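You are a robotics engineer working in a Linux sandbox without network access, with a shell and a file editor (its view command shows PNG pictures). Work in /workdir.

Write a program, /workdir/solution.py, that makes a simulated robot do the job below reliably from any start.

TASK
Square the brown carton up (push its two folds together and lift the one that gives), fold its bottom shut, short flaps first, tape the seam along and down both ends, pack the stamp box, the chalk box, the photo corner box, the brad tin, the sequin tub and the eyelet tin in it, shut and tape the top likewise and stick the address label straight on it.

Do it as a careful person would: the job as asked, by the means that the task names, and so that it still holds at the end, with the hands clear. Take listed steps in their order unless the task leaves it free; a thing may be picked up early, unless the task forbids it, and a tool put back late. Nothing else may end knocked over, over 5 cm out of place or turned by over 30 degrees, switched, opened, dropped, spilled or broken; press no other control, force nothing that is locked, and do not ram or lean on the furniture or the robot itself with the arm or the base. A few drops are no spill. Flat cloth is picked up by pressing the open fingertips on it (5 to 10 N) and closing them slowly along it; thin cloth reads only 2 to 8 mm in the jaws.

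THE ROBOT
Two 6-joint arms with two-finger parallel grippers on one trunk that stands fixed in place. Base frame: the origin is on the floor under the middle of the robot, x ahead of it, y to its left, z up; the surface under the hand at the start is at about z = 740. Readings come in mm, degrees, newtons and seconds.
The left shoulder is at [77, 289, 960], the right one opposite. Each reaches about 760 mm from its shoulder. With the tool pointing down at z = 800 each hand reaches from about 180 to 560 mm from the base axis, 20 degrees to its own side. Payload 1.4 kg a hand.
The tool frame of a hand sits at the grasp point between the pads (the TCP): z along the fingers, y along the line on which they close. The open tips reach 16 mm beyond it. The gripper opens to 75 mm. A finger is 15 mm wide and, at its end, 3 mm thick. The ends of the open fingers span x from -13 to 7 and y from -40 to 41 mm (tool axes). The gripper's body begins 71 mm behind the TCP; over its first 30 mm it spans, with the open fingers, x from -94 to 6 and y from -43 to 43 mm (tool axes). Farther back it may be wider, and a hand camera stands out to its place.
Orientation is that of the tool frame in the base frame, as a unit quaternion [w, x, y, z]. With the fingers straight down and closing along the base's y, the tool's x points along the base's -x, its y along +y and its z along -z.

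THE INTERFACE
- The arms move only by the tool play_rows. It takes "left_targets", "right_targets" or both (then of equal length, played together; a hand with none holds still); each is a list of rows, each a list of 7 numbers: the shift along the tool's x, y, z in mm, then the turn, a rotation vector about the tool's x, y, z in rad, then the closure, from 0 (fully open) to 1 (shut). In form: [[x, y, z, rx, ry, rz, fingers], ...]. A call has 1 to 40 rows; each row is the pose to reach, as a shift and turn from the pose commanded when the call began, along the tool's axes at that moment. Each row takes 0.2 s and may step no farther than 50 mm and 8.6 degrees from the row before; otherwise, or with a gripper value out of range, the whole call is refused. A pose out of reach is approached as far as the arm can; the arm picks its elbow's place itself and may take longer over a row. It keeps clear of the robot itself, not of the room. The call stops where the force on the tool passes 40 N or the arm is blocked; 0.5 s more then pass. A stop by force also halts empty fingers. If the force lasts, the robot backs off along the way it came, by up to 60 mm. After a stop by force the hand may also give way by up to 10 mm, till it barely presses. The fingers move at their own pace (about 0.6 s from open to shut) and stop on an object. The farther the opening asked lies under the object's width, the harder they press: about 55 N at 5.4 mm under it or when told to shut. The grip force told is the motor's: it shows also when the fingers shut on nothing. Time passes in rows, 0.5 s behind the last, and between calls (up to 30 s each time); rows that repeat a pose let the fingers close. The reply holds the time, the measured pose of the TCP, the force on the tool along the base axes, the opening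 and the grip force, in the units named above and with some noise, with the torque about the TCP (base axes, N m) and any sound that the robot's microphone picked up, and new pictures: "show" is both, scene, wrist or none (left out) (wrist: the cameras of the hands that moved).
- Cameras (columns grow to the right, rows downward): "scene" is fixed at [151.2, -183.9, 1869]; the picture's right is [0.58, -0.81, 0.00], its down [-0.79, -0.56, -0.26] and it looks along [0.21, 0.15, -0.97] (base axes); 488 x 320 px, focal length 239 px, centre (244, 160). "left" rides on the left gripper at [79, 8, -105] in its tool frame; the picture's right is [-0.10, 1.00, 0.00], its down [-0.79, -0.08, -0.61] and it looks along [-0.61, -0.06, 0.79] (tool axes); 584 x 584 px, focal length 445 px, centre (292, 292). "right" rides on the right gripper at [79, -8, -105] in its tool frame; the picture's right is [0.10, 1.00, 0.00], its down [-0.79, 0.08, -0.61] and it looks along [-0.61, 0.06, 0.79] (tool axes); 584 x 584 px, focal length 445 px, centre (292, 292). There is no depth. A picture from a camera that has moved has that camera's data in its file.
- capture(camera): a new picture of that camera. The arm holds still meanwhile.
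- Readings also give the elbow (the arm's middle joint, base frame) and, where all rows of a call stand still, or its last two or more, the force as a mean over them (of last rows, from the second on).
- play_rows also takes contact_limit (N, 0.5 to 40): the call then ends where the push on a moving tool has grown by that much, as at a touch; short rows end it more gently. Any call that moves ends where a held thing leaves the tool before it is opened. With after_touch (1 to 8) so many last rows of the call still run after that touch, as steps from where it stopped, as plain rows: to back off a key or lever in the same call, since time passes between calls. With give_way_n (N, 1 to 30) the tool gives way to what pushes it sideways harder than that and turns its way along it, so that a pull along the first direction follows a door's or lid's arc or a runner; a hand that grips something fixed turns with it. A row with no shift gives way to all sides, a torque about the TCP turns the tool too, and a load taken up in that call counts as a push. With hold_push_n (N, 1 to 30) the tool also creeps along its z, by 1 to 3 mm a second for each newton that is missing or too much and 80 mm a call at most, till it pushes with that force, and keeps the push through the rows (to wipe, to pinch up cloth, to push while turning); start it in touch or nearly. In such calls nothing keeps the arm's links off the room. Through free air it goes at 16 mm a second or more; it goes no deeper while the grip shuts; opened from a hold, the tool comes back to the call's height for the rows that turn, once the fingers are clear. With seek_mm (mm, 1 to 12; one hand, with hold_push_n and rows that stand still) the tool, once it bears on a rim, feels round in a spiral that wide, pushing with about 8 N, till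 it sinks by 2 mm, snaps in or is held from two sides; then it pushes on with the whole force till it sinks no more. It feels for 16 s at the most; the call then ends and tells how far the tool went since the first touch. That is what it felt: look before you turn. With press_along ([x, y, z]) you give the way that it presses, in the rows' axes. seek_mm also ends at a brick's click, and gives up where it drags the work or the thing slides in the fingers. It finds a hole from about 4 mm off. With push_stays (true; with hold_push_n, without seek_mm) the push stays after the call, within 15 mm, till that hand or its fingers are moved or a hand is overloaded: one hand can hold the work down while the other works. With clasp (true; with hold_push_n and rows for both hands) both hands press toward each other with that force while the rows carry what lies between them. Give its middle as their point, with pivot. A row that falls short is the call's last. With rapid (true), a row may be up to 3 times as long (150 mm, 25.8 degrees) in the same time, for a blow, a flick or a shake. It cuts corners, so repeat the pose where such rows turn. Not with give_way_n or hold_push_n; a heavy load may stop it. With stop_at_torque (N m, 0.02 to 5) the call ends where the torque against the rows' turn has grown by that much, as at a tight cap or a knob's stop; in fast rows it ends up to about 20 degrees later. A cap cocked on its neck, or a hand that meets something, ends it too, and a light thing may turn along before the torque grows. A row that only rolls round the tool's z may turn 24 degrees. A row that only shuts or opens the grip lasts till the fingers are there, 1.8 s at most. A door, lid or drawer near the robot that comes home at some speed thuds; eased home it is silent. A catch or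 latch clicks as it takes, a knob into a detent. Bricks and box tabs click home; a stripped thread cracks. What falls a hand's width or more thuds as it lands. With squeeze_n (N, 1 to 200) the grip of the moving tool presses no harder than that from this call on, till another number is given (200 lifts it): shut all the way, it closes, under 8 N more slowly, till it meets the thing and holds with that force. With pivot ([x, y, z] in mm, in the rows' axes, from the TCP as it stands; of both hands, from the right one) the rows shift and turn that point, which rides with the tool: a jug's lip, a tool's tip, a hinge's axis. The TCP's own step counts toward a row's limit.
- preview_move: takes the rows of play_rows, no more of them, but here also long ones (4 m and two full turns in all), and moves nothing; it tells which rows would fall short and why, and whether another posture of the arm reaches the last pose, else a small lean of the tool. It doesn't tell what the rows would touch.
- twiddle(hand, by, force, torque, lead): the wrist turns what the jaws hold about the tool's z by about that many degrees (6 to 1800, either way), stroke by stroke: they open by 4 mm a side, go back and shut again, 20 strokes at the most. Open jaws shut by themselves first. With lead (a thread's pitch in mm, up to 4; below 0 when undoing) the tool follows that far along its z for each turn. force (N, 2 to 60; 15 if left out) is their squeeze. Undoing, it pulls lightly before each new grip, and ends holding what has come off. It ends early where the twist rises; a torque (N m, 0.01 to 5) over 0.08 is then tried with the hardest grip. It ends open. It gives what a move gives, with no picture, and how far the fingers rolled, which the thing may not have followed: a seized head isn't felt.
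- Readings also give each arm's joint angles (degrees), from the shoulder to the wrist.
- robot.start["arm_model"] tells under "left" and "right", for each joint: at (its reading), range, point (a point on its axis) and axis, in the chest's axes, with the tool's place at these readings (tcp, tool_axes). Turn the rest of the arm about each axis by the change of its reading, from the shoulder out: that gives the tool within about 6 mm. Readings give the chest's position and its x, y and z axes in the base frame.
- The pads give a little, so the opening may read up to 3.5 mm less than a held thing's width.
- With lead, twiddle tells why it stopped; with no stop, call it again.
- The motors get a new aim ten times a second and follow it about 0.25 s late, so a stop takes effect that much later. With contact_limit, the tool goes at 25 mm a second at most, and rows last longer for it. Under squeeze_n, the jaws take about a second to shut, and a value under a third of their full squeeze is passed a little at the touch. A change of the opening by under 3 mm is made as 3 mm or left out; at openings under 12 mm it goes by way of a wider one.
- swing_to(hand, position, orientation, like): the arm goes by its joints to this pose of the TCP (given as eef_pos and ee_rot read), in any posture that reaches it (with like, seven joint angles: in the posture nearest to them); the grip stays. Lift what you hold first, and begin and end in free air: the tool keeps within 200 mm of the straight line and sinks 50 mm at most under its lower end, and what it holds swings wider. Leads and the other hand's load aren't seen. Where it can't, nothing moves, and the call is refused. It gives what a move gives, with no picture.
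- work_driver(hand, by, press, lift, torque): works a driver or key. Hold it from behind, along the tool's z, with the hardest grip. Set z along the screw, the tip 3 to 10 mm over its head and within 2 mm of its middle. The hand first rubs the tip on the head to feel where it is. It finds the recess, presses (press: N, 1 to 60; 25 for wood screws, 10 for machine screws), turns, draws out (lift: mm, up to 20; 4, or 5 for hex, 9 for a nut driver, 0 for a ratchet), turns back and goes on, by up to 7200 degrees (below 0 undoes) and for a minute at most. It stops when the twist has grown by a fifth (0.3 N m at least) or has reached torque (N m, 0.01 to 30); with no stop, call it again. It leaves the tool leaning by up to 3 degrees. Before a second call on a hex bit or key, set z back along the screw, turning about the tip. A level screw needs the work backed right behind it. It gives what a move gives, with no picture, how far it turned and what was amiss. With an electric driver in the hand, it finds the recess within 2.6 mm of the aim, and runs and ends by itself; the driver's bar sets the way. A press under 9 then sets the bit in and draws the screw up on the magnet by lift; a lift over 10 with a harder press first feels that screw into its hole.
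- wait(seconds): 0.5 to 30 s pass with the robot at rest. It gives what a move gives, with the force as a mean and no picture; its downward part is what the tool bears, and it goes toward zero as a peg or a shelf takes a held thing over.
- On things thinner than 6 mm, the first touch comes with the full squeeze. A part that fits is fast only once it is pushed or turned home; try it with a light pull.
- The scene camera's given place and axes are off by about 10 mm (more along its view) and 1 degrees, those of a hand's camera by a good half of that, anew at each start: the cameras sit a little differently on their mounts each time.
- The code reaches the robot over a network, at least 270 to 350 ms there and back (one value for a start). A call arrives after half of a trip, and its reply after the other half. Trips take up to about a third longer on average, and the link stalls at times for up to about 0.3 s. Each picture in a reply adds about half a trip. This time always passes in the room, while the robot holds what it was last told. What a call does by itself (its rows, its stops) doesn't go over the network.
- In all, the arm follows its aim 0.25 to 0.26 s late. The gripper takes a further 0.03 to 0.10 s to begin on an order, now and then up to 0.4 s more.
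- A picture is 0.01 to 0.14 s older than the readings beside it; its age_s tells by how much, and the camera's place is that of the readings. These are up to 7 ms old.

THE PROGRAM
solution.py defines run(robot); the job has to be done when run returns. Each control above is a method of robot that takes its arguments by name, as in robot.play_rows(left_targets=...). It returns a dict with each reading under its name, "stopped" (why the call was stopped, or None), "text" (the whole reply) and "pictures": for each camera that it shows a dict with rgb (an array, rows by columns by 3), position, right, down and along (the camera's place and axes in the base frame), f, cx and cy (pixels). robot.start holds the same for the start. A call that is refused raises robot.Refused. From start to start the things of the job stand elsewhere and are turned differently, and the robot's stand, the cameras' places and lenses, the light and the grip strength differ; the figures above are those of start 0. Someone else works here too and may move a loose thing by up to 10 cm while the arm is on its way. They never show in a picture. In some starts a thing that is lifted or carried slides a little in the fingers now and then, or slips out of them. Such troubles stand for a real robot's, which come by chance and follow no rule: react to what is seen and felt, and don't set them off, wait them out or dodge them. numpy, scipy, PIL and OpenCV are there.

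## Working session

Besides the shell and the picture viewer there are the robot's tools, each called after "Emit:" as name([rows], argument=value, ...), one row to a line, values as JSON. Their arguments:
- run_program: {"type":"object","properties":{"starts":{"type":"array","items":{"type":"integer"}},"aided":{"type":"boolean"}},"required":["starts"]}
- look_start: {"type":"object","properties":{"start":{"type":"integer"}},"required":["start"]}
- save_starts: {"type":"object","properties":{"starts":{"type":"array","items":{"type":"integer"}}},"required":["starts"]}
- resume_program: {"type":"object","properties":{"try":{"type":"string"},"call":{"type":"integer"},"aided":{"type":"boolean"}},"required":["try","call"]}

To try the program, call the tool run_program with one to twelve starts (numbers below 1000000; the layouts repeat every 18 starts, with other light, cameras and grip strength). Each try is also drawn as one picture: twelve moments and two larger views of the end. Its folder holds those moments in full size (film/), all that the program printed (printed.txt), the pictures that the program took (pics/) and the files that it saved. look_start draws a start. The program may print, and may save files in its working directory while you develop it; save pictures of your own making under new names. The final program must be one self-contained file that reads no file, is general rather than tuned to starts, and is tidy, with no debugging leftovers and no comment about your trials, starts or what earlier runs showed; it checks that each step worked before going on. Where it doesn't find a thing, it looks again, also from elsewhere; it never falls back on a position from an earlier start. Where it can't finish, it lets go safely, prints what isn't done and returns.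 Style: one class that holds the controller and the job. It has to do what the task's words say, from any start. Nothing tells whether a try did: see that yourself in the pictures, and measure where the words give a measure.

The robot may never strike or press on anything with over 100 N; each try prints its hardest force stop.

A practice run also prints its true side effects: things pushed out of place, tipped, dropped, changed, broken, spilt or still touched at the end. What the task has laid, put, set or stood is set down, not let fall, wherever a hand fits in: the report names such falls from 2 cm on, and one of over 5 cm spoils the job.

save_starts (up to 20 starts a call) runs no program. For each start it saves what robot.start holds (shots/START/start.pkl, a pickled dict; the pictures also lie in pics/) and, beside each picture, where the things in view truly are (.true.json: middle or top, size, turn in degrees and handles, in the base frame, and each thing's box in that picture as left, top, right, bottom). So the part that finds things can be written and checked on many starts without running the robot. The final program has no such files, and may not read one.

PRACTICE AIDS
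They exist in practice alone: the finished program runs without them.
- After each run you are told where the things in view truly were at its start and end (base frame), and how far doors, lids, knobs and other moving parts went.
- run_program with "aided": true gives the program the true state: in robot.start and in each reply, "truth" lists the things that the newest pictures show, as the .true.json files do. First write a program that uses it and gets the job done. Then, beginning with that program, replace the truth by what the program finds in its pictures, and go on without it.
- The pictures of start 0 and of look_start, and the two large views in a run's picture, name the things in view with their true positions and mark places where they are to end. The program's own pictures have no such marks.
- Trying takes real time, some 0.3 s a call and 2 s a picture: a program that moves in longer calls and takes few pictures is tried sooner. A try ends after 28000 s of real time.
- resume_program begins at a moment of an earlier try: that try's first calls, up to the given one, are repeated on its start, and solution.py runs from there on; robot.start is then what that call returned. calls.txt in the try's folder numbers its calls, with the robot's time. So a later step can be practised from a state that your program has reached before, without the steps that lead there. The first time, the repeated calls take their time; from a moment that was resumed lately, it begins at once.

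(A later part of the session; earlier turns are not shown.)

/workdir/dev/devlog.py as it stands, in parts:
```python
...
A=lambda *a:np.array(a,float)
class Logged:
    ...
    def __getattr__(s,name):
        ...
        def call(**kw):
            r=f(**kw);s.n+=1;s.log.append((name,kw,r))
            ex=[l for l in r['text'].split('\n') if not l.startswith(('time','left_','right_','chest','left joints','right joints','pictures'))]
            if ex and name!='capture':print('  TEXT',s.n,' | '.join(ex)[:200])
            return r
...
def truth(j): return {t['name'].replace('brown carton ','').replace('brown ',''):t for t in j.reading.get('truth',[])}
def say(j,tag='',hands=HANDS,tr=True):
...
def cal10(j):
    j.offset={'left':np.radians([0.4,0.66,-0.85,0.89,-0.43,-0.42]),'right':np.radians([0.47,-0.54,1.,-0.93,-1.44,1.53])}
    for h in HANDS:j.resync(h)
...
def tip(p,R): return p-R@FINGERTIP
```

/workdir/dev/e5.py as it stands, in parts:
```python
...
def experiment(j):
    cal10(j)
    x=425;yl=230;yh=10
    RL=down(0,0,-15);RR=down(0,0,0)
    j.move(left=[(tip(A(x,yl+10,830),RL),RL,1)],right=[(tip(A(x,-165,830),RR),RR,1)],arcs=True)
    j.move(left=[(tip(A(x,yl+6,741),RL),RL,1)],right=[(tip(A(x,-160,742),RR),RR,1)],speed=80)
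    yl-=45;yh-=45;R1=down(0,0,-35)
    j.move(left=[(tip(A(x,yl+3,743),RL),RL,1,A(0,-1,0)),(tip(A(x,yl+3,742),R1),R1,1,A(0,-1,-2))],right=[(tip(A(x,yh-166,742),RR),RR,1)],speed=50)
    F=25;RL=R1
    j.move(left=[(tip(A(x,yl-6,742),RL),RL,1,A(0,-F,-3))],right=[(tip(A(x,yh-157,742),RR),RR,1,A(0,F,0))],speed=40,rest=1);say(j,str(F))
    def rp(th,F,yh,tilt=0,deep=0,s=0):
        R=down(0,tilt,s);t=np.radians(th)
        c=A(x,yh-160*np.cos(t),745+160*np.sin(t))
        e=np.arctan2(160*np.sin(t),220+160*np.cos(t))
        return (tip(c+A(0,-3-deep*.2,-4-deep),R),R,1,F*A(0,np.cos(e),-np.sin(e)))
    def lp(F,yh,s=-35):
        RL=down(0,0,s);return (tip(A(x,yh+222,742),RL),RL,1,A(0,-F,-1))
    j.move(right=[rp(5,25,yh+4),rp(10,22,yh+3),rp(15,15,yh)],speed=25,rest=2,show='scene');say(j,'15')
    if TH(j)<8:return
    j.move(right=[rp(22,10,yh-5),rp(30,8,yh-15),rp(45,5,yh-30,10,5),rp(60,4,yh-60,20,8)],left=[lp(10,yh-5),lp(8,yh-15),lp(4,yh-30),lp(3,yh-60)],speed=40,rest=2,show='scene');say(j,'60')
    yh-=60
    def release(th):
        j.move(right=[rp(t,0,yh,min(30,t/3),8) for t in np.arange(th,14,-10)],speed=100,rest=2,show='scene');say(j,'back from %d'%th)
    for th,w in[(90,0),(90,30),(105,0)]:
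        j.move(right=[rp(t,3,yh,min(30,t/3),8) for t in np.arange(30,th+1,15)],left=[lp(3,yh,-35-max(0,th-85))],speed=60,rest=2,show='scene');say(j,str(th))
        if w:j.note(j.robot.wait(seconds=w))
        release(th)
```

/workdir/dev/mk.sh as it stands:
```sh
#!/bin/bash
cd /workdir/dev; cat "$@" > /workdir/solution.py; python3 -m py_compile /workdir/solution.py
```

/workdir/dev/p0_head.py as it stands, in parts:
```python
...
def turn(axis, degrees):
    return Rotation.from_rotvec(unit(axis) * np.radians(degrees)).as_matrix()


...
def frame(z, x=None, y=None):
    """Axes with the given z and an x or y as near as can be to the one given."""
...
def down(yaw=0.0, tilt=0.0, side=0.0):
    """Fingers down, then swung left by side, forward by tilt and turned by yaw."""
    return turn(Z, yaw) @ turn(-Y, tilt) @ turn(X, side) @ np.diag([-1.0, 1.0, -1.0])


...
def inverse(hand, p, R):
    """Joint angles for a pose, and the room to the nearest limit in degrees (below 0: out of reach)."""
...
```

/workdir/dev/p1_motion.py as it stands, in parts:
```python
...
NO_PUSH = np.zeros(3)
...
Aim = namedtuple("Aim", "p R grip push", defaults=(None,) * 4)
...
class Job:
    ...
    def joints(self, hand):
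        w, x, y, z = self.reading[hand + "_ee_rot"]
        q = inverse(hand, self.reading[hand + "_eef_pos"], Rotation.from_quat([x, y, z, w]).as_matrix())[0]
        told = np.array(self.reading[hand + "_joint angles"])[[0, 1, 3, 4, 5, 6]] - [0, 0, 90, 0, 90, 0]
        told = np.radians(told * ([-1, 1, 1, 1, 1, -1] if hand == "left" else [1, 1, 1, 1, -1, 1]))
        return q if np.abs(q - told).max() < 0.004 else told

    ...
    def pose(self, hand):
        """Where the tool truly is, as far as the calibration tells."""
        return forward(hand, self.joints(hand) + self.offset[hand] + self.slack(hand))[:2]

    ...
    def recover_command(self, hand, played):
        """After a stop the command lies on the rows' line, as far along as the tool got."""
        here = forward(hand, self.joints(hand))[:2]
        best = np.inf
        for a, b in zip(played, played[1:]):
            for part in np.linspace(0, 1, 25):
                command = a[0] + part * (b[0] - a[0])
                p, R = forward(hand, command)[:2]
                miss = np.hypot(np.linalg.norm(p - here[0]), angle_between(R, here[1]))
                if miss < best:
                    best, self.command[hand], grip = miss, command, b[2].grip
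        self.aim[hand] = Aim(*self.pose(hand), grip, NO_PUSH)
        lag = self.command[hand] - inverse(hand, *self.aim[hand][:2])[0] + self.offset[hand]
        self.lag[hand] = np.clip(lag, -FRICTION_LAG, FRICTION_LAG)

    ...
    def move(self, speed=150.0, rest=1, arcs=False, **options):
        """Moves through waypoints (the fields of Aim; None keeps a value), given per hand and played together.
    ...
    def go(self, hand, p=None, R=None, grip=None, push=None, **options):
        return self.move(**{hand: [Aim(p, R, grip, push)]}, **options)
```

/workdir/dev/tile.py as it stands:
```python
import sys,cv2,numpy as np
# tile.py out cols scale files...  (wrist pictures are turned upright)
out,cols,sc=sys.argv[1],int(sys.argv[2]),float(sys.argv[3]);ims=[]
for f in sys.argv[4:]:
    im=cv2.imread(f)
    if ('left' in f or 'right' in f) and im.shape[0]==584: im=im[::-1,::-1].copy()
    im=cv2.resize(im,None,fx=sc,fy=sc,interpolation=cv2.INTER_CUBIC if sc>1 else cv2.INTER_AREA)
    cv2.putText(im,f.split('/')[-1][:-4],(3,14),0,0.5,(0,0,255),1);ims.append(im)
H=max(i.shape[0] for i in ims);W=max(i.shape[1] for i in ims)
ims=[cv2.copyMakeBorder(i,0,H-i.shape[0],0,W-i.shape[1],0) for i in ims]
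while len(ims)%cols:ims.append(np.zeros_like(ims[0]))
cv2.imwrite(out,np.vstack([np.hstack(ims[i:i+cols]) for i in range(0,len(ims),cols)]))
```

Emit:
run_program(starts=[10], aided=true)

```text
start 10: the program ran to its end; ended at 78 s after 13 calls; force stops 1, the hardest at 40 N; side effects: none; picture: runs/018_start10/film.png
truly, at the start (base frame, mm): brown carton middle [425.0, 120.0, 743.0], turned -90.0 degrees; stamp box middle [292.0, -210.0, 756.0], turned -115.0 degrees; brown carton inside top [380.0, 120.0, 825.0], turned -90.0 degrees; chalk box middle [455.0, -221.0, 752.0], turned 52.0 degrees; photo corner box middle [447.0, -447.0, 757.0], turned -46.0 degrees; brad tin middle [598.0, -246.0, 752.0], turned -57.0 degrees; sequin tub middle [318.0, -399.0, 759.0], turned -71.0 degrees; eyelet tin middle [584.0, 459.0, 755.0], turned -74.0 degrees; address label middle [545.0, -358.0, 815.0], turned -90.0 degrees; brown carton left bottom flap middle [338.0, 150.0, 750.0], turned to 0.0 degrees (shut 90.0, open 0.0); brown carton front bottom flap middle [334.0, 120.0, 743.0], turned to 0.0 degrees (shut 90.0, open 0.0); brown carton left wall middle [425.0, 150.0, 750.0], turned to 2.0 degrees (shut 90.0, open 0.0); brown carton back bottom flap middle [334.0, -40.0, 753.0], turned to 0.0 degrees (shut 90.0, open 0.0); brown carton back wall middle [425.0, -40.0, 753.0], turned to 178.0 degrees (shut 90.0, open 0.0); brown carton left top flap middle [512.0, 150.0, 750.0], turned to 0.0 degrees (shut 90.0, open 0.0); brown carton front top flap middle [516.0, 120.0, 743.0], turned to 0.0 degrees (shut 90.0, open 0.0)
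truly, at the end (base frame, mm): brown carton middle [429.0, 46.0, 743.0], turned -90.0 degrees; stamp box middle [288.0, -228.0, 755.0], turned -112.0 degrees; brown carton inside top [385.0, 46.0, 825.0], turned -90.0 degrees; chalk box middle [454.0, -236.0, 751.0], turned 52.0 degrees; photo corner box middle [447.0, -447.0, 757.0], turned -46.0 degrees; eyelet tin middle [584.0, 459.0, 755.0], turned -74.0 degrees; address label middle [545.0, -358.0, 815.0], turned -90.0 degrees; brown carton left wall middle [429.0, 82.0, 774.0], turned to 19.8 degrees (shut 90.0, open 0.0); brown carton right wall middle [429.0, -140.0, 770.0], turned to 19.8 degrees (shut 90.0, open 0.0); brown carton left top flap middle [517.0, 81.0, 774.0], turned to 0.0 degrees (shut 90.0, open 0.0); brown carton left bottom flap middle [342.0, 82.0, 774.0], turned to 0.0 degrees (shut 90.0, open 0.0); brown carton back wall middle [429.0, -104.0, 801.0], turned to 160.2 degrees (shut 90.0, open 0.0); brown carton right bottom flap middle [341.0, -139.0, 770.0], turned to -0.0 degrees (shut 90.0, open 0.0); red tape gun middle [448.0, 323.0, 769.0], turned 0.0 degrees; brown carton front top flap middle [521.0, 46.0, 743.0], turned to 0.1 degrees (shut 90.0, open 0.0); brown carton front bottom flap middle [338.0, 46.0, 743.0], turned to 0.2 degrees (shut 90.0, open 0.0)
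truly, parts that move: brown carton left bottom flap turns from 90 (shut) to 0 (open) degrees: 0 at the start, 0 to 0 on the way, 0 at the end; brown carton front bottom flap turns from 90 (shut) to 0 (open) degrees: 0 at the start, 0 to 0.2 on the way, 0.2 at the end; brown carton left wall turns from 90 (shut) to 0 (open) degrees: 2 at the start, 2 to 33.1 on the way, 19.8 at the end; brown carton back bottom flap turns from 90 (shut) to 0 (open) degrees: 0 at the start, 0 to 0 on the way, 0 at the end; brown carton back wall turns from 90 (shut) to 0 (open) degrees: 178 at the start, 146.9 to 178 on the way, 160.2 at the end; brown carton left top flap turns from 90 (shut) to 0 (open) degrees: 0 at the start, 0 to 0 on the way, 0 at the end; brown carton front top flap turns from 90 (shut) to 0 (open) degrees: 0 at the start, 0 to 0.1 on the way, 0.1 at the end; brown carton back top flap turns from 90 (shut) to 0 (open) degrees: 0 at the start, 0 to 0 on the way, 0 at the end
  6.] w0 | r p[ 423. -187.  757.] e[-2.4  5.1 -1.5] er3.0 F[ -4. -28.  -2.] w0
      bB:0 bT:0 bW:178 lB:0 lT:0 lW:2 carton[426.0, 78.0, 743.0] y-90.0 t0
[5 15] t=14 | l p[425. 178. 755.] e[ -0.4 -10.6  -0. ] er2.3 F[ 1. 22.  4.] w0 | r p[ 424. -195.  802.] e[-1.1 -2.5  3.7] er0.9 F[  0. -18.  -0.] w0
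      bB:0 bT:0 bW:161 lB:0 lT:0 lW:19 rB:-0 carton[427.0, 64.0, 743.0] y-90.0 t0
[6 60] t=18 | l p[426. 174. 755.] e[ 0.7 37.5 -0. ] er5.9 F[ 1. 19. 11.] w0 | r p[ 413. -175.  881.] e[-6.4  4.9 -5.2] er1.9 F[ 8. -1.  1.] w0
      bB:0 bT:0 bW:147 fB:0 fT:0 lB:0 lT:0 lW:33 rB:-0 carton[425.0, 60.0, 757.0] y-91.0 t7
  TEXT 7 stops so far: 1, the hardest at 40 N | stopped in row 4 (left hand): the force on the tool passed its limit at 40 N (the readings are from after the stop); the commanded pose is now the measured one
[7 90] t=20 | l p[430. 167. 755.] e[ 0.6  1.6 -0. ] er0.2 F[1. 1. 1.] w0 | r p[ 416. -196.  863.] e[ 0.5  1.1 -0.1] er0.3 F[ 6. -2. -1.] w0
      bB:0 bT:0 bW:151 fB:0 fT:0 lB:0 lT:0 lW:29 rB:-0 carton[427.0, 47.0, 755.0] y-91.0 t6
  TEXT 8 stops so far: 1, the hardest at 40 N
[8 back from 90] t=26 | l p[430. 168. 755.] e[0.1 2.6 0.3] er0.3 F[ 1. -0. -0.] w0 | r p[ 428. -239.  812.] e[ 4.5 11.1  8.3] er2.4 F[-8. -0.  0.] w0
      bB:0 bW:160 fB:0 fT:0 lB:0 lT:0 lW:20 rB:-0 carton[429.0, 46.0, 743.0] y-90.0 t0
  TEXT 9 stops so far: 1, the hardest at 40 N
[9 90] t=31 | l p[429. 167. 755.] e[ 4.  29.7  0.5] er9.0 F[2. 1. 0.] w0 | r p[415. -72. 916.] e[-2.3 27.4  9. ] er3.3 F[-6. -6. -1.] w0
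      bB:0 bT:0 bW:160 fB:0 fT:0 lB:0 lT:0 lW:20 carton[429.0, 46.0, 743.0] y-90.0 t0
  TEXT 10 stops so far: 1, the hardest at 40 N
  TEXT 11 stops so far: 1, the hardest at 40 N
[11 back from 90] t=66 | l p[428. 167. 755.] e[ 3.2 29.7  0.8] er9.0 F[1. 0. 0.] w0 | r p[ 426. -239.  813.] e[ 2.4 10.9  9.3] er2.4 F[-8. -0.  1.] w0
      bB:0 bW:160 fB:0 fT:0 lB:0 lT:0 lW:20 rB:-0 carton[429.0, 46.0, 743.0] y-90.0 t0
  TEXT 12 stops so far: 1, the hardest at 40 N
[12 105] t=73 | l p[429. 174. 760.] e[ 4.3 34.3  8.6] er10.6 F[-8. -2.  4.] w0 | r p[414. -31. 902.] e[-2.5 27.   0.6] er2.6 F[-6. -7. -1.] w0
      bB:0 bW:160 fB:0 fT:0 lB:0 lT:0 lW:20 carton[429.0, 46.0, 743.0] y-90.0 t0
  TEXT 13 stops so far: 1, the hardest at 40 N
[13 back from 105] t=78 | l p[430. 175. 760.] e[ 5.1 34.6  8.9] er10.6 F[-7. -2.  3.] w0 | r p[ 428. -243.  800.] e[ 4.5 11.6 10.1] er2.5 F[-8. -0.  1.] w0
      bW:160 fB:0 fT:0 lB:0 lT:0 lW:20 rB:-0 carton[429.0, 46.0, 743.0] y-90.0 t0
```

```bash
cd /workdir/dev; python3 - <<'EOF'
s=open('p1_motion.py').read()
s=s.replace('''        self.aim[hand] = Aim(*self.pose(hand), grip, NO_PUSH)
        lag =''','''        if "now the measured one" in self.reading["text"]:
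            self.command[hand] = self.joints(hand)
        self.aim[hand] = Aim(*self.pose(hand), grip, NO_PUSH)
        lag =''')
open('p1_motion.py','w').write(s)
s=open('e5.py').read()
s=s.replace("yl-=45;yh-=45","yl-=85;yh-=85").replace("j.move(left=[(tip(A(x,yl+3,743),RL),RL,1,A(0,-1,0)),(tip(A(x,yl+3,742),R1),R1,1,A(0,-1,-2))],right=[(tip(A(x,yh-166,742),RR),RR,1)],speed=50)",
"j.move(left=[(tip(A(x,236,745),RL),),(tip(A(x,yl+3,745),RL),RL,1,A(0,-1,0)),(tip(A(x,yl+3,745),R1),R1),(tip(A(x,yl+3,742),R1),R1,1,A(0,-1,-2))],right=[(tip(A(x,-160,745),RR),),(tip(A(x,yh-166,745),RR),RR,1),(),(tip(A(x,yh-166,742),RR),)],speed=50)")
s=s.replace("""    j.move(right=[rp(22,10,yh-5),rp(30,8,yh-15),rp(45,5,yh-30,10,5),rp(60,4,yh-60,20,8)],left=[lp(10,yh-5),lp(8,yh-15),lp(4,yh-30),lp(3,yh-60)],speed=40,rest=2,show='scene');say(j,'60')
    yh-=60
""","""    yh=truth(j)['carton']['centre'][1]-110
    j.move(right=[rp(22,10,yh),rp(30,8,yh)],left=[lp(10,yh),lp(3,yh)],speed=40,rest=2,show='scene');say(j,'30')
""").replace("[(90,0),(90,30),(105,0)]","[(45,0),(60,0),(75,0),(90,0),(90,30),(105,0)]")
open('e5.py','w').write(s)
s=open('devlog.py').read()
s=s.replace("if not l.startswith(('time',","if not (l.startswith('stops so far') or l.startswith(('time',").replace("'pictures'))]","'pictures')))]")
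open('devlog.py','w').write(s)
EOF
./mk.sh p0_head.py p1_motion.py devlog.py e5.py
```

```text
(no output)
```

Emit:
run_program(starts=[10], aided=true)

```text
start 10: the program ran to its end; ended at 103 s after 19 calls; force stops 0; side effects: swap carton left is still touched; picture: runs/019_start10/film.png
truly, at the start (base frame, mm): brown carton middle [425.0, 120.0, 743.0], turned -90.0 degrees; stamp box middle [292.0, -210.0, 756.0], turned -115.0 degrees; brown carton inside top [380.0, 120.0, 825.0], turned -90.0 degrees; chalk box middle [455.0, -221.0, 752.0], turned 52.0 degrees; photo corner box middle [447.0, -447.0, 757.0], turned -46.0 degrees; brad tin middle [598.0, -246.0, 752.0], turned -57.0 degrees; sequin tub middle [318.0, -399.0, 759.0], turned -71.0 degrees; eyelet tin middle [584.0, 459.0, 755.0], turned -74.0 degrees; address label middle [545.0, -358.0, 815.0], turned -90.0 degrees; brown carton left bottom flap middle [338.0, 150.0, 750.0], turned to 0.0 degrees (shut 90.0, open 0.0); brown carton front bottom flap middle [334.0, 120.0, 743.0], turned to 0.0 degrees (shut 90.0, open 0.0); brown carton left wall middle [425.0, 150.0, 750.0], turned to 2.0 degrees (shut 90.0, open 0.0); brown carton back bottom flap middle [334.0, -40.0, 753.0], turned to 0.0 degrees (shut 90.0, open 0.0); brown carton back wall middle [425.0, -40.0, 753.0], turned to 178.0 degrees (shut 90.0, open 0.0); brown carton left top flap middle [512.0, 150.0, 750.0], turned to 0.0 degrees (shut 90.0, open 0.0); brown carton front top flap middle [516.0, 120.0, 743.0], turned to 0.0 degrees (shut 90.0, open 0.0)
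truly, at the end (base frame, mm): brown carton middle [417.0, 21.0, 743.0], turned -92.0 degrees; stamp box middle [284.0, -271.0, 755.0], turned -106.0 degrees; brown carton inside top [372.0, 22.0, 825.0], turned -92.0 degrees; chalk box middle [454.0, -281.0, 751.0], turned 56.0 degrees; eyelet tin middle [584.0, 459.0, 755.0], turned -74.0 degrees; address label middle [545.0, -358.0, 815.0], turned -90.0 degrees; brown carton left wall middle [419.0, 81.0, 808.0], turned to 50.0 degrees (shut 90.0, open 0.0); brown carton right wall middle [410.0, -142.0, 805.0], turned to 50.0 degrees (shut 90.0, open 0.0); brown carton left top flap middle [506.0, 77.0, 808.0], turned to 0.0 degrees (shut 90.0, open 0.0); brown carton left bottom flap middle [331.0, 84.0, 808.0], turned to 0.0 degrees (shut 90.0, open 0.0); brown carton right top flap middle [498.0, -145.0, 805.0], turned to -0.0 degrees (shut 90.0, open 0.0); brown carton right bottom flap middle [323.0, -139.0, 805.0], turned to -0.0 degrees (shut 90.0, open 0.0); brown carton front top flap middle [508.0, 17.0, 744.0], turned to 0.2 degrees (shut 90.0, open 0.0); brown carton front bottom flap middle [325.0, 24.0, 744.0], turned to 0.2 degrees (shut 90.0, open 0.0); brown carton back wall middle [413.0, -82.0, 870.0], turned to 130.0 degrees (shut 90.0, open 0.0); red tape gun middle [448.0, 323.0, 769.0], turned 0.0 degrees
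truly, parts that move: brown carton left bottom flap turns from 90 (shut) to 0 (open) degrees: 0 at the start, 0 to 0 on the way, 0 at the end; brown carton front bottom flap turns from 90 (shut) to 0 (open) degrees: 0 at the start, 0 to 0.2 on the way, 0.2 at the end; brown carton left wall turns from 90 (shut) to 0 (open) degrees: 2 at the start, 2 to 109.9 on the way, 50 at the end; brown carton back bottom flap turns from 90 (shut) to 0 (open) degrees: 0 at the start, 0 to 0 on the way, 0 at the end; brown carton back wall turns from 90 (shut) to 0 (open) degrees: 178 at the start, 70.1 to 178 on the way, 130 at the end; brown carton left top flap turns from 90 (shut) to 0 (open) degrees: 0 at the start, 0 to 0 on the way, 0 at the end; brown carton front top flap turns from 90 (shut) to 0 (open) degrees: 0 at the start, 0 to 0.2 on the way, 0.2 at the end; brown carton back top flap turns from 90 (shut) to 0 (open) degrees: 0 at the start, 0 to 0 on the way, 0 at the end
.] e[-1.1 -1.7  0.2] er0.7 F[-8. -0.  1.] w0
      bB:0 bT:0 bW:169 fT:0 lB:0 lT:0 lW:11 rB:-0 carton[420.0, 21.0, 743.0] y-90.0 t0
[9 60] t=28 | l p[423. 141. 754.] e[-1.7 -3.7 -1.2] er1.6 F[1. 5. 5.] w0 | r p[ 421. -185.  887.] e[  1.1 -13.   -0.1] er2.9 F[ 4. -5.  2.] w0
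      bB:0 bT:0 bW:127 fB:0 fT:0 lB:0 lT:0 lW:53 rB:-0 carton[420.0, 21.0, 743.0] y-90.0 t0
[10 back from 60] t=31 | l p[423. 140. 754.] e[-1.7 -3.8 -1.1] er1.6 F[0. 4. 5.] w0 | r p[ 421. -246.  802.] e[-2.6 -3.6 -2. ] er0.7 F[-8. -0.  1.] w0
      bB:0 bT:0 bW:166 fT:0 lB:0 lT:0 lW:14 rB:-0 carton[419.0, 21.0, 743.0] y-90.0 t0
[11 75] t=36 | l p[423. 140. 754.] e[-1.7 -3.8 -1.2] er1.6 F[1. 4. 5.] w0 | r p[ 418. -139.  912.] e[ 0.1 -6.1  9.9] er1.8 F[-1. -5.  2.] w0
      bB:0 bT:0 bW:108 fT:0 lB:0 lT:0 lW:72 rB:-0 rW:72 carton[419.0, 20.0, 744.0] y-90.0 t0
[12 back from 75] t=40 | l p[423. 140. 754.] e[-1.7 -3.8 -1.1] er1.7 F[1. 5. 5.] w0 | r p[ 422. -248.  791.] e[-1.7 -1.5  0.7] er0.5 F[-8.  0.  1.] w0
      bB:0 bT:0 bW:165 fT:0 lB:0 lT:0 lW:15 rB:-0 carton[419.0, 21.0, 743.0] y-90.0 t0
[13 90] t=45 | l p[423. 143. 753.] e[-2.1 -1.9 -1. ] er0.5 F[1. 2. 4.] w0 | r p[414. -85. 910.] e[-2.8  6.3  3. ] er1.9 F[-6. -7.  1.] w0
      bB:0 bT:0 bW:87 fT:0 lB:0 lT:0 lW:93 rB:-0 rW:93 carton[416.0, 24.0, 744.0] y-91.0 t1
[14 back from 90] t=50 | l p[423. 141. 754.] e[-2.5 -4.2 -0.3] er1.3 F[0. 1. 4.] w0 | r p[ 418. -244.  801.] e[-5.6 -1.7 -2.2] er1.1 F[-7. -0.  1.] w0
      bB:0 bT:0 bW:147 fB:0 fT:0 lB:0 lT:0 lW:33 rB:-0 carton[418.0, 22.0, 743.0] y-91.0 t0
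[15 90] t=55 | l p[422. 141. 753.] e[-3.4 -4.3 -1.4] er1.4 F[0. 1. 3.] w0 | r p[413. -85. 906.] e[-4.2  6.3 -0.9] er2.0 F[-6. -6. -0.] w0
      bB:0 bT:0 bW:87 fT:0 lB:0 lT:0 lW:93 rB:-0 rW:93 carton[414.0, 21.0, 748.0] y-92.0 t2
[17 back from 90] t=90 | l p[421. 141. 753.] e[-3.6 -4.1 -1.5] er1.9 F[-0.  2.  4.] w0 | r p[ 421. -243.  803.] e[-1.8 -0.9 -0.6] er0.7 F[-8.  0.  1.] w0
      bB:0 bT:0 bW:139 fB:0 fT:0 lB:0 lT:0 lW:41 rB:-0 carton[417.0, 21.0, 743.0] y-91.0 t0
[18 105] t=97 | l p[425. 144. 750.] e[-0.1 -3.7 -1. ] er1.0 F[-6. -1.  4.] w0 | r p[412. -45. 896.] e[-5.   5.2 -5.7] er1.6 F[-6. -8. -1.] w0
      bT:0 bW:70 fB:0 fT:0 lB:0 lT:0 lW:110 rB:-0 rW:110 carton[412.0, 21.0, 748.0] y-94.0 t2
[19 back from 105] t=102 | l p[425. 144. 751.] e[ 0.2 -4.4 -0.1] er1.1 F[-6. -1.  3.] w0 | r p[ 421. -248.  790.] e[-2.8 -1.4 -0.7] er0.9 F[-7. -0.  2.] w0
      bW:130 fB:0 fT:0 lB:0 lT:0 lW:50 rB:-0 carton[417.0, 21.0, 743.0] y-92.0 t0
```

```bash
cd /workdir/dev; cat > k1.py <<'EOF'
exec(open('p0_head.py').read())
np.set_printoptions(precision=1,suppress=True,linewidth=170)
def gunpose(beta,psi):
    s=turn(Z,beta)@X;c,sn=np.cos(np.radians(psi)),np.sin(np.radians(psi))
    gx=c*s+sn*Z;gy=sn*s-c*Z
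    return np.column_stack([gx,gy,np.cross(gx,gy)]),s
def rooms(hand,tau,flip,beta,c,top,psis,L=215):
    G=down(180*flip,0)
    G=turn(-Y,tau)@G
    out=[]
    for (ds,dz),psi in zip([(-125,-50),(-125,10),(-80,12),(0,12),(110,12),(125,-50),(135,-60)],psis):
        Rg,s=gunpose(beta,psi)
        p=np.array([c[0],c[1],top+dz])+ds*s-Rg@np.array([L,-30,0])
        q,r=inverse(hand,p,Rg@G);out.append(r)
    return np.array(out)
if __name__=='__main__':
  psis=[-85,-95,-120,-135,-150,-160,-130]
  for hand,flip in(('left',0),('left',1),('right',0),('right',1)):
    res=[]
    for tau in(-30,0,20,35,50,65):
        best=[]
        for beta in range(-180,180,15):
            for c in[(x,y) for x in(320,400,480) for y in(-80,0,80)]:
                r=min(rooms(hand,tau,flip,beta,c,top,psis).min() for top in(850,922))
                best.append((round(r,1),beta,c))
        best.sort(reverse=True);print(hand,flip,tau,best[:4])
EOF
python3 k1.py
```

```text
left 0 -30 [(np.float64(-43.2), 0, (480, -80)), (np.float64(-48.0), 45, (320, -80)), (np.float64(-48.2), 45, (320, 0)), (np.float64(-48.9), 60, (480, -80))]
left 0 0 [(np.float64(-57.0), 120, (480, 0)), (np.float64(-57.0), 120, (480, -80)), (np.float64(-57.0), 105, (480, 80)), (np.float64(-57.0), 105, (480, 0))]
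left 0 20 [(np.float64(-27.6), 90, (480, -80)), (np.float64(-27.7), 90, (400, 80)), (np.float64(-27.7), 75, (320, 0)), (np.float64(-30.3), 75, (320, -80))]
left 0 35 [(np.float64(-22.7), 105, (480, 80)), (np.float64(-24.2), 90, (320, 0)), (np.float64(-24.4), 105, (400, 80)), (np.float64(-25.6), 90, (400, 0))]
left 0 50 [(np.float64(-36.8), 90, (400, 0)), (np.float64(-36.8), 75, (320, -80)), (np.float64(-37.2), 105, (480, 80)), (np.float64(-39.1), 90, (480, 0))]
left 0 65 [(np.float64(-39.0), 105, (320, 80)), (np.float64(-40.9), 90, (320, 80)), (np.float64(-43.5), 120, (320, 80)), (np.float64(-47.7), 75, (320, 0))]
left 1 -30 [(np.float64(-11.2), 60, (480, -80)), (np.float64(-12.0), 45, (480, -80)), (np.float64(-16.7), 60, (480, 0)), (np.float64(-18.7), 45, (400, -80))]
left 1 0 [(np.float64(27.5), 30, (320, -80)), (np.float64(26.8), 60, (480, 80)), (np.float64(25.7), 45, (400, 0)), (np.float64(24.7), 45, (400, -80))]
left 1 20 [(np.float64(26.3), 75, (480, 80)), (np.float64(25.9), 60, (480, 0)), (np.float64(24.0), 45, (400, -80)), (np.float64(23.8), 45, (320, -80))]
left 1 35 [(np.float64(13.2), 60, (400, 0)), (np.float64(12.3), 45, (320, -80)), (np.float64(11.6), 75, (400, 80)), (np.float64(11.3), 60, (320, 0))]
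left 1 50 [(np.float64(-5.2), 60, (320, 0)), (np.float64(-6.4), 75, (400, 80)), (np.float64(-9.2), 75, (320, 80)), (np.float64(-13.6), 90, (320, 80))]
left 1 65 [(np.float64(-28.8), 90, (320, 80)), (np.float64(-32.3), 75, (320, 80)), (np.float64(-42.0), 105, (320, 80)), (np.float64(-42.5), 75, (320, 0))]
right 0 -30 [(np.float64(-45.8), 90, (480, 80)), (np.float64(-48.0), 150, (400, 80)), (np.float64(-49.3), 135, (480, 0)), (np.float64(-50.1), 150, (320, 0))]
right 0 0 [(np.float64(-57.0), 165, (480, 80)), (np.float64(-57.0), 165, (480, 0)), (np.float64(-57.0), 165, (480, -80)), (np.float64(-57.0), 165, (400, 80))]
right 0 20 [(np.float64(-24.6), -180, (400, 80)), (np.float64(-27.9), 165, (480, 0)), (np.float64(-29.6), -180, (320, 80)), (np.float64(-30.0), 165, (400, 0))]
right 0 35 [(np.float64(-18.8), -165, (320, 0)), (np.float64(-24.8), -180, (400, 0)), (np.float64(-25.2), 165, (480, 0)), (np.float64(-27.6), 165, (480, -80))]
right 0 50 [(np.float64(-40.3), -165, (320, 0)), (np.float64(-40.4), -180, (400, 0)), (np.float64(-41.3), -165, (320, -80)), (np.float64(-42.4), -150, (320, -80))]
right 0 65 [(np.float64(-36.2), -165, (320, -80)), (np.float64(-37.5), -180, (320, -80)), (np.float64(-46.0), -165, (320, 0)), (np.float64(-47.4), 150, (320, 0))]
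right 1 -30 [(np.float64(-9.3), 135, (480, 80)), (np.float64(-16.0), 150, (480, 80)), (np.float64(-16.4), 120, (480, 80)), (np.float64(-16.6), 135, (480, 0))]
right 1 0 [(np.float64(34.2), 120, (480, 0)), (np.float64(33.2), 135, (480, 80)), (np.float64(32.9), 135, (400, 80)), (np.float64(30.9), 135, (320, 80))]
right 1 20 [(np.float64(29.0), 135, (480, -80)), (np.float64(28.6), 165, (320, 80)), (np.float64(27.3), 150, (400, 0)), (np.float64(25.8), 135, (480, 0))]
right 1 35 [(np.float64(12.2), 165, (320, 0)), (np.float64(10.5), 135, (400, -80)), (np.float64(10.0), 150, (320, 0)), (np.float64(9.4), 165, (320, -80))]
right 1 50 [(np.float64(-11.9), 165, (320, 0)), (np.float64(-12.0), 165, (320, -80)), (np.float64(-15.9), 150, (400, -80)), (np.float64(-17.9), 150, (320, -80))]
right 1 65 [(np.float64(-23.4), 165, (320, -80)), (np.float64(-33.4), 165, (320, 0)), (np.float64(-37.4), 150, (400, -80)), (np.float64(-37.5), -180, (320, -80))]
```

```bash
cd /workdir; ls runs/002_start1/pics runs/003_start1/pics runs/004_start1/pics | grep png | tr '\n' ' '; python3 - <<'EOF'
import json,glob
for s in range(18):
    T={}
    for f in glob.glob(f'shots/{s}/**/*.true.json',recursive=True):
        d=json.load(open(f));d=d if isinstance(d,list) else d.get('things',d)
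        for t in d:T[t['name']]=t
    g=T.get('red tape gun');c=T.get('brown carton')
    print(s,'gun',g and (g['centre'],g['yaw'],g['handles']),'front wall',c and (c['centre'],c['yaw']))
EOF
```

```text
000_left.png 000_right.png 000_scene.png 000_left.png 000_right.png 000_scene.png 001_left.png 001_right.png 001_scene.png 002_left.png 003_left.png 004_left.png 006_left.png 007_left.png 009_right.png 000_left.png 000_right.png 000_scene.png 001_left.png 001_right.png 002_left.png 004_left.png 005_left.png 007_left.png 008_left.png 009_left.png 011_left.png 013_right.png 014_right.png 0 gun None front wall None
1 gun None front wall ([325.0, 70.0, 743.0], -90.0)
2 gun None front wall ([313.0, 27.0, 743.0], -100.0)
3 gun None front wall ([294.0, 114.0, 743.0], -80.0)
4 gun None front wall ([431.0, 120.0, 743.0], -91.0)
5 gun ([421.0, 232.0, 769.0], 1.0, [[328.0, 213.0, 769.0]]) front wall None
6 gun None front wall ([410.0, 116.0, 743.0], -80.0)
7 gun None front wall ([467.0, 139.0, 743.0], -74.0)
8 gun None front wall ([499.0, 87.0, 743.0], -106.0)
9 gun None front wall ([346.0, 58.0, 743.0], -52.0)
10 gun None front wall ([425.0, 120.0, 743.0], -90.0)
11 gun None front wall ([446.0, 47.0, 743.0], -90.0)
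12 gun None front wall ([531.0, 85.0, 743.0], -117.0)
13 gun None front wall ([425.0, 170.0, 743.0], -90.0)
14 gun None front wall ([490.0, 121.0, 743.0], -101.0)
15 gun None front wall ([472.0, 37.0, 743.0], -79.0)
16 gun None front wall ([442.0, 60.0, 743.0], -98.0)
17 gun None front wall ([325.0, 70.0, 743.0], -90.0)
```

```bash
cd /workdir/dev; cat > e7.py <<'EOF'
def gs(j,tag):
    g=truth(j).get('red tape gun');say(j,tag,['left'],False)
    if g:print('     gun',g['centre'],g['yaw'],g['tilt'],g['handles'],g['foot_top_z'],'gripF',j.reading['left_grasp_force'],'M',j.reading['left_moment'])
def experiment(j):
    cal10(j)
    R=down(0)
    j.go('left',A(400,305,930),down(0,10),0,show='both',arcs=True);gs(j,'above')
    j.go('left',A(345,305,850),R,0.2,show='both');gs(j,'above')
    j.go('left',A(345,305,762),speed=80);j.go('left',grip=1,rest=5,show='both');gs(j,'grip')
    j.load['left']=(3.5,A(-100,15,-5))
    j.go('left',A(345,305,800),speed=60,rest=3,show='both');gs(j,'lift')
    j.go('left',A(330,400,800),down(90),speed=100,rest=3,show='both');gs(j,'turned')
    j.load['left']=(0,A(-100,15,-5))
    j.go('left',A(330,400,762),speed=60,rest=1);j.go('left',grip=0.1,rest=4);j.go('left',A(330,400,850),show='both');gs(j,'parked')
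    g=truth(j)['red tape gun'];h=A(*g['handles'][0]);gx=turn(Z,g['yaw'])@X
    p=h+gx*25
    j.go('left',A(p[0],p[1],850),down(g['yaw']-180),arcs=True,show='both');gs(j,'flipped')
    j.go('left',A(p[0],p[1],760),speed=80);j.go('left',grip=1,rest=5,show='both');gs(j,'grip')
    j.load['left']=(3.5,A(70,-15,-5))
    j.go('left',A(p[0],p[1],900),speed=100,rest=3,show='both');gs(j,'lift')
    R=frame(X,x=-Z+0.6*-Y)
    j.move(left=[(A(400,200,1080),R)],right=[(A(300,-150,1000),down(75,70))],arcs=True,rest=3,show='both');gs(j,'upright')
EOF
./mk.sh p0_head.py p1_motion.py devlog.py e7.py
```

```text
(no output)
```

Emit:
run_program(starts=[10], aided=true)

```text
start 10: the program ran to its end; ended at 51 s after 14 calls; force stops 0; side effects: swap gun is still touched; picture: runs/020_start10/film.png
truly, at the start (base frame, mm): brown carton middle [425.0, 120.0, 743.0], turned -90.0 degrees; stamp box middle [292.0, -210.0, 756.0], turned -115.0 degrees; brown carton inside top [380.0, 120.0, 825.0], turned -90.0 degrees; chalk box middle [455.0, -221.0, 752.0], turned 52.0 degrees; photo corner box middle [447.0, -447.0, 757.0], turned -46.0 degrees; brad tin middle [598.0, -246.0, 752.0], turned -57.0 degrees; sequin tub middle [318.0, -399.0, 759.0], turned -71.0 degrees; eyelet tin middle [584.0, 459.0, 755.0], turned -74.0 degrees; address label middle [545.0, -358.0, 815.0], turned -90.0 degrees; brown carton left bottom flap middle [338.0, 150.0, 750.0], turned to 0.0 degrees (shut 90.0, open 0.0); brown carton front bottom flap middle [334.0, 120.0, 743.0], turned to 0.0 degrees (shut 90.0, open 0.0); brown carton left wall middle [425.0, 150.0, 750.0], turned to 2.0 degrees (shut 90.0, open 0.0); brown carton back bottom flap middle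 [334.0, -40.0, 753.0], turned to 0.0 degrees (shut 90.0, open 0.0); brown carton back wall middle [425.0, -40.0, 753.0], turned to 178.0 degrees (shut 90.0, open 0.0); brown carton left top flap middle [512.0, 150.0, 750.0], turned to 0.0 degrees (shut 90.0, open 0.0); brown carton front top flap middle [516.0, 120.0, 743.0], turned to 0.0 degrees (shut 90.0, open 0.0)
truly, at the end (base frame, mm): brown carton middle [425.0, 120.0, 743.0], turned -90.0 degrees; stamp box middle [292.0, -210.0, 756.0], turned -115.0 degrees; brown carton inside top [380.0, 120.0, 825.0], turned -90.0 degrees; chalk box middle [455.0, -221.0, 752.0], turned 52.0 degrees; photo corner box middle [447.0, -447.0, 757.0], turned -46.0 degrees; brad tin middle [598.0, -246.0, 752.0], turned -57.0 degrees; sequin tub middle [318.0, -399.0, 759.0], turned -71.0 degrees; eyelet tin middle [584.0, 459.0, 755.0], turned -74.0 degrees; address label middle [545.0, -358.0, 815.0], turned -90.0 degrees; red tape gun middle [383.0, 151.0, 1020.0], turned -93.0 degrees; brown carton back bottom flap middle [334.0, -40.0, 753.0], turned to 0.0 degrees (shut 90.0, open 0.0); brown carton back wall middle [425.0, -40.0, 753.0], turned to 178.0 degrees (shut 90.0, open 0.0); brown carton left wall middle [425.0, 150.0, 750.0], turned to 2.0 degrees (shut 90.0, open 0.0); brown carton left bottom flap middle [338.0, 150.0, 750.0], turned to 0.0 degrees (shut 90.0, open 0.0); brown carton front bottom flap middle [334.0, 120.0, 743.0], turned to 0.0 degrees (shut 90.0, open 0.0); brown carton left top flap middle [512.0, 150.0, 750.0], turned to 0.0 degrees (shut 90.0, open 0.0)
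truly, parts that move: brown carton left bottom flap turns from 90 (shut) to 0 (open) degrees: 0 at the start, 0 to 0 on the way, 0 at the end; brown carton front bottom flap turns from 90 (shut) to 0 (open) degrees: 0 at the start, 0 to 0 on the way, 0 at the end; brown carton left wall turns from 90 (shut) to 0 (open) degrees: 2 at the start, 2 to 2 on the way, 2 at the end; brown carton back bottom flap turns from 90 (shut) to 0 (open) degrees: 0 at the start, 0 to 0 on the way, 0 at the end; brown carton back wall turns from 90 (shut) to 0 (open) degrees: 178 at the start, 178 to 178 on the way, 178 at the end; brown carton left top flap turns from 90 (shut) to 0 (open) degrees: 0 at the start, 0 to 0 on the way, 0 at the end; brown carton front top flap turns from 90 (shut) to 0 (open) degrees: 0 at the start, 0 to 0 on the way, 0 at the end; brown carton back top flap turns from 90 (shut) to 0 (open) degrees: 0 at the start, 0 to 0 on the way, 0 at the end
[1 above] t=2 | l p[398. 307. 928.] e[-1.5  2.3 -1.8] er0.7 F[ 8. -1.  3.] w75
     gun [448.0, 323.0, 769.0] 0.0 0 [[355.0, 305.0, 769.0]] [740.0, 798.0] gripF 0.0 M [0.06, 0.13, 0.13]
[2 above] t=5 | l p[342. 307. 848.] e[-3.1  1.7 -2.1] er0.7 F[ 1. -2.  4.] w60
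     gun [448.0, 323.0, 769.0] 0.0 0 [[355.0, 305.0, 769.0]] [740.0, 798.0] gripF 0.0 M [0.02, 0.1, 0.1]
[4 grip] t=10 | l p[342. 306. 761.] e[-3.2  1.5 -1.2] er0.5 F[ 0. -1.  5.] w22
     gun [448.0, 323.0, 769.0] 0.0 0 [[355.0, 306.0, 769.0]] [740.0, 798.0] gripF 55.1 M [0.11, 0.01, 0.07]
[5 lift] t=12 | l p[337. 306. 796.] e[-7.7  1.3 -3.8] er2.0 F[ -0.  -0. -10.] w22
     gun [443.0, 323.0, 799.0] 0.0 2 [[350.0, 306.0, 803.0]] [763.0, 835.0] gripF 55.2 M [-0.04, 0.41, 0.03]
[6 turned] t=19 | l p[326. 398. 797.] e[-3.7 -2.4 -2.9] er1.3 F[ 8.  3. -7.] w22
     gun [311.0, 502.0, 801.0] 90.0 2 [[328.0, 408.0, 804.0]] [767.0, 835.0] gripF 55.1 M [-0.5, 0.08, -0.11]
[9 parked] t=26 | l p[332. 401. 850.] e[ 1.9  0.8 -0.2] er0.9 F[-0. -1. -4.] w68
     gun [312.0, 504.0, 769.0] 90.0 0 [[330.0, 411.0, 769.0]] [740.0, 798.0] gripF 0.1 M [0.05, -0.1, -0.06]
[10 flipped] t=34 | l p[329. 437. 849.] e[-1.5  0.9 -0.7] er0.6 F[ 8.  3. -1.] w68
     gun [312.0, 504.0, 769.0] 90.0 0 [[330.0, 411.0, 769.0]] [740.0, 798.0] gripF 0.2 M [0.03, 0.11, 0.07]
[12 grip] t=39 | l p[328. 436. 758.] e[-2.2 -0.4 -2.4] er0.7 F[-0.  1.  5.] w22
     gun [311.0, 504.0, 769.0] 90.0 0 [[329.0, 411.0, 769.0]] [740.0, 798.0] gripF 55.4 M [-0.24, 0.1, 0.05]
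[13 lift] t=42 | l p[329. 435. 897.] e[-1.2 -1.2 -2.9] er0.9 F[-0. -0. -8.] w22
     gun [312.0, 502.0, 906.0] 90.0 1 [[329.0, 409.0, 907.0]] [875.0, 937.0] gripF 54.8 M [-0.23, -0.12, 0.07]
[14 upright] t=50 | l p[ 399.  201. 1076.] e[-0.9  1.4 -4.3] er1.5 F[ 7. -1. -0.] w22
     gun [383.0, 151.0, 1020.0] -93.0 89 [[386.0, 212.0, 1093.0]] [856.0, 1185.0] gripF 54.7 M [0.45, 0.12, -0.14]
```

```bash
cd /workdir/runs/020_start10; ls pics | grep png | tr '\n' ' '; python3 ../../dev/tile.py ../../v/a.png 2 1 pics/001_left.png pics/002_left.png pics/014_left.png pics/015_right.png 2>/dev/null || echo no
```

```text
000_left.png 000_right.png 000_scene.png 001_left.png 001_scene.png 002_left.png 002_scene.png 004_left.png 004_scene.png 005_left.png 005_scene.png 006_left.png 006_scene.png 010_left.png 010_scene.png 011_left.png 011_scene.png 013_left.png 013_scene.png 014_left.png 014_scene.png 015_left.png 015_right.png 015_scene.png 
```

```bash
cd /workdir/runs/020_start10; python3 ../../dev/tile.py ../../v/a.png 2 1 pics/001_left.png pics/011_left.png pics/015_left.png pics/015_right.png
```

```text
(no output)
```

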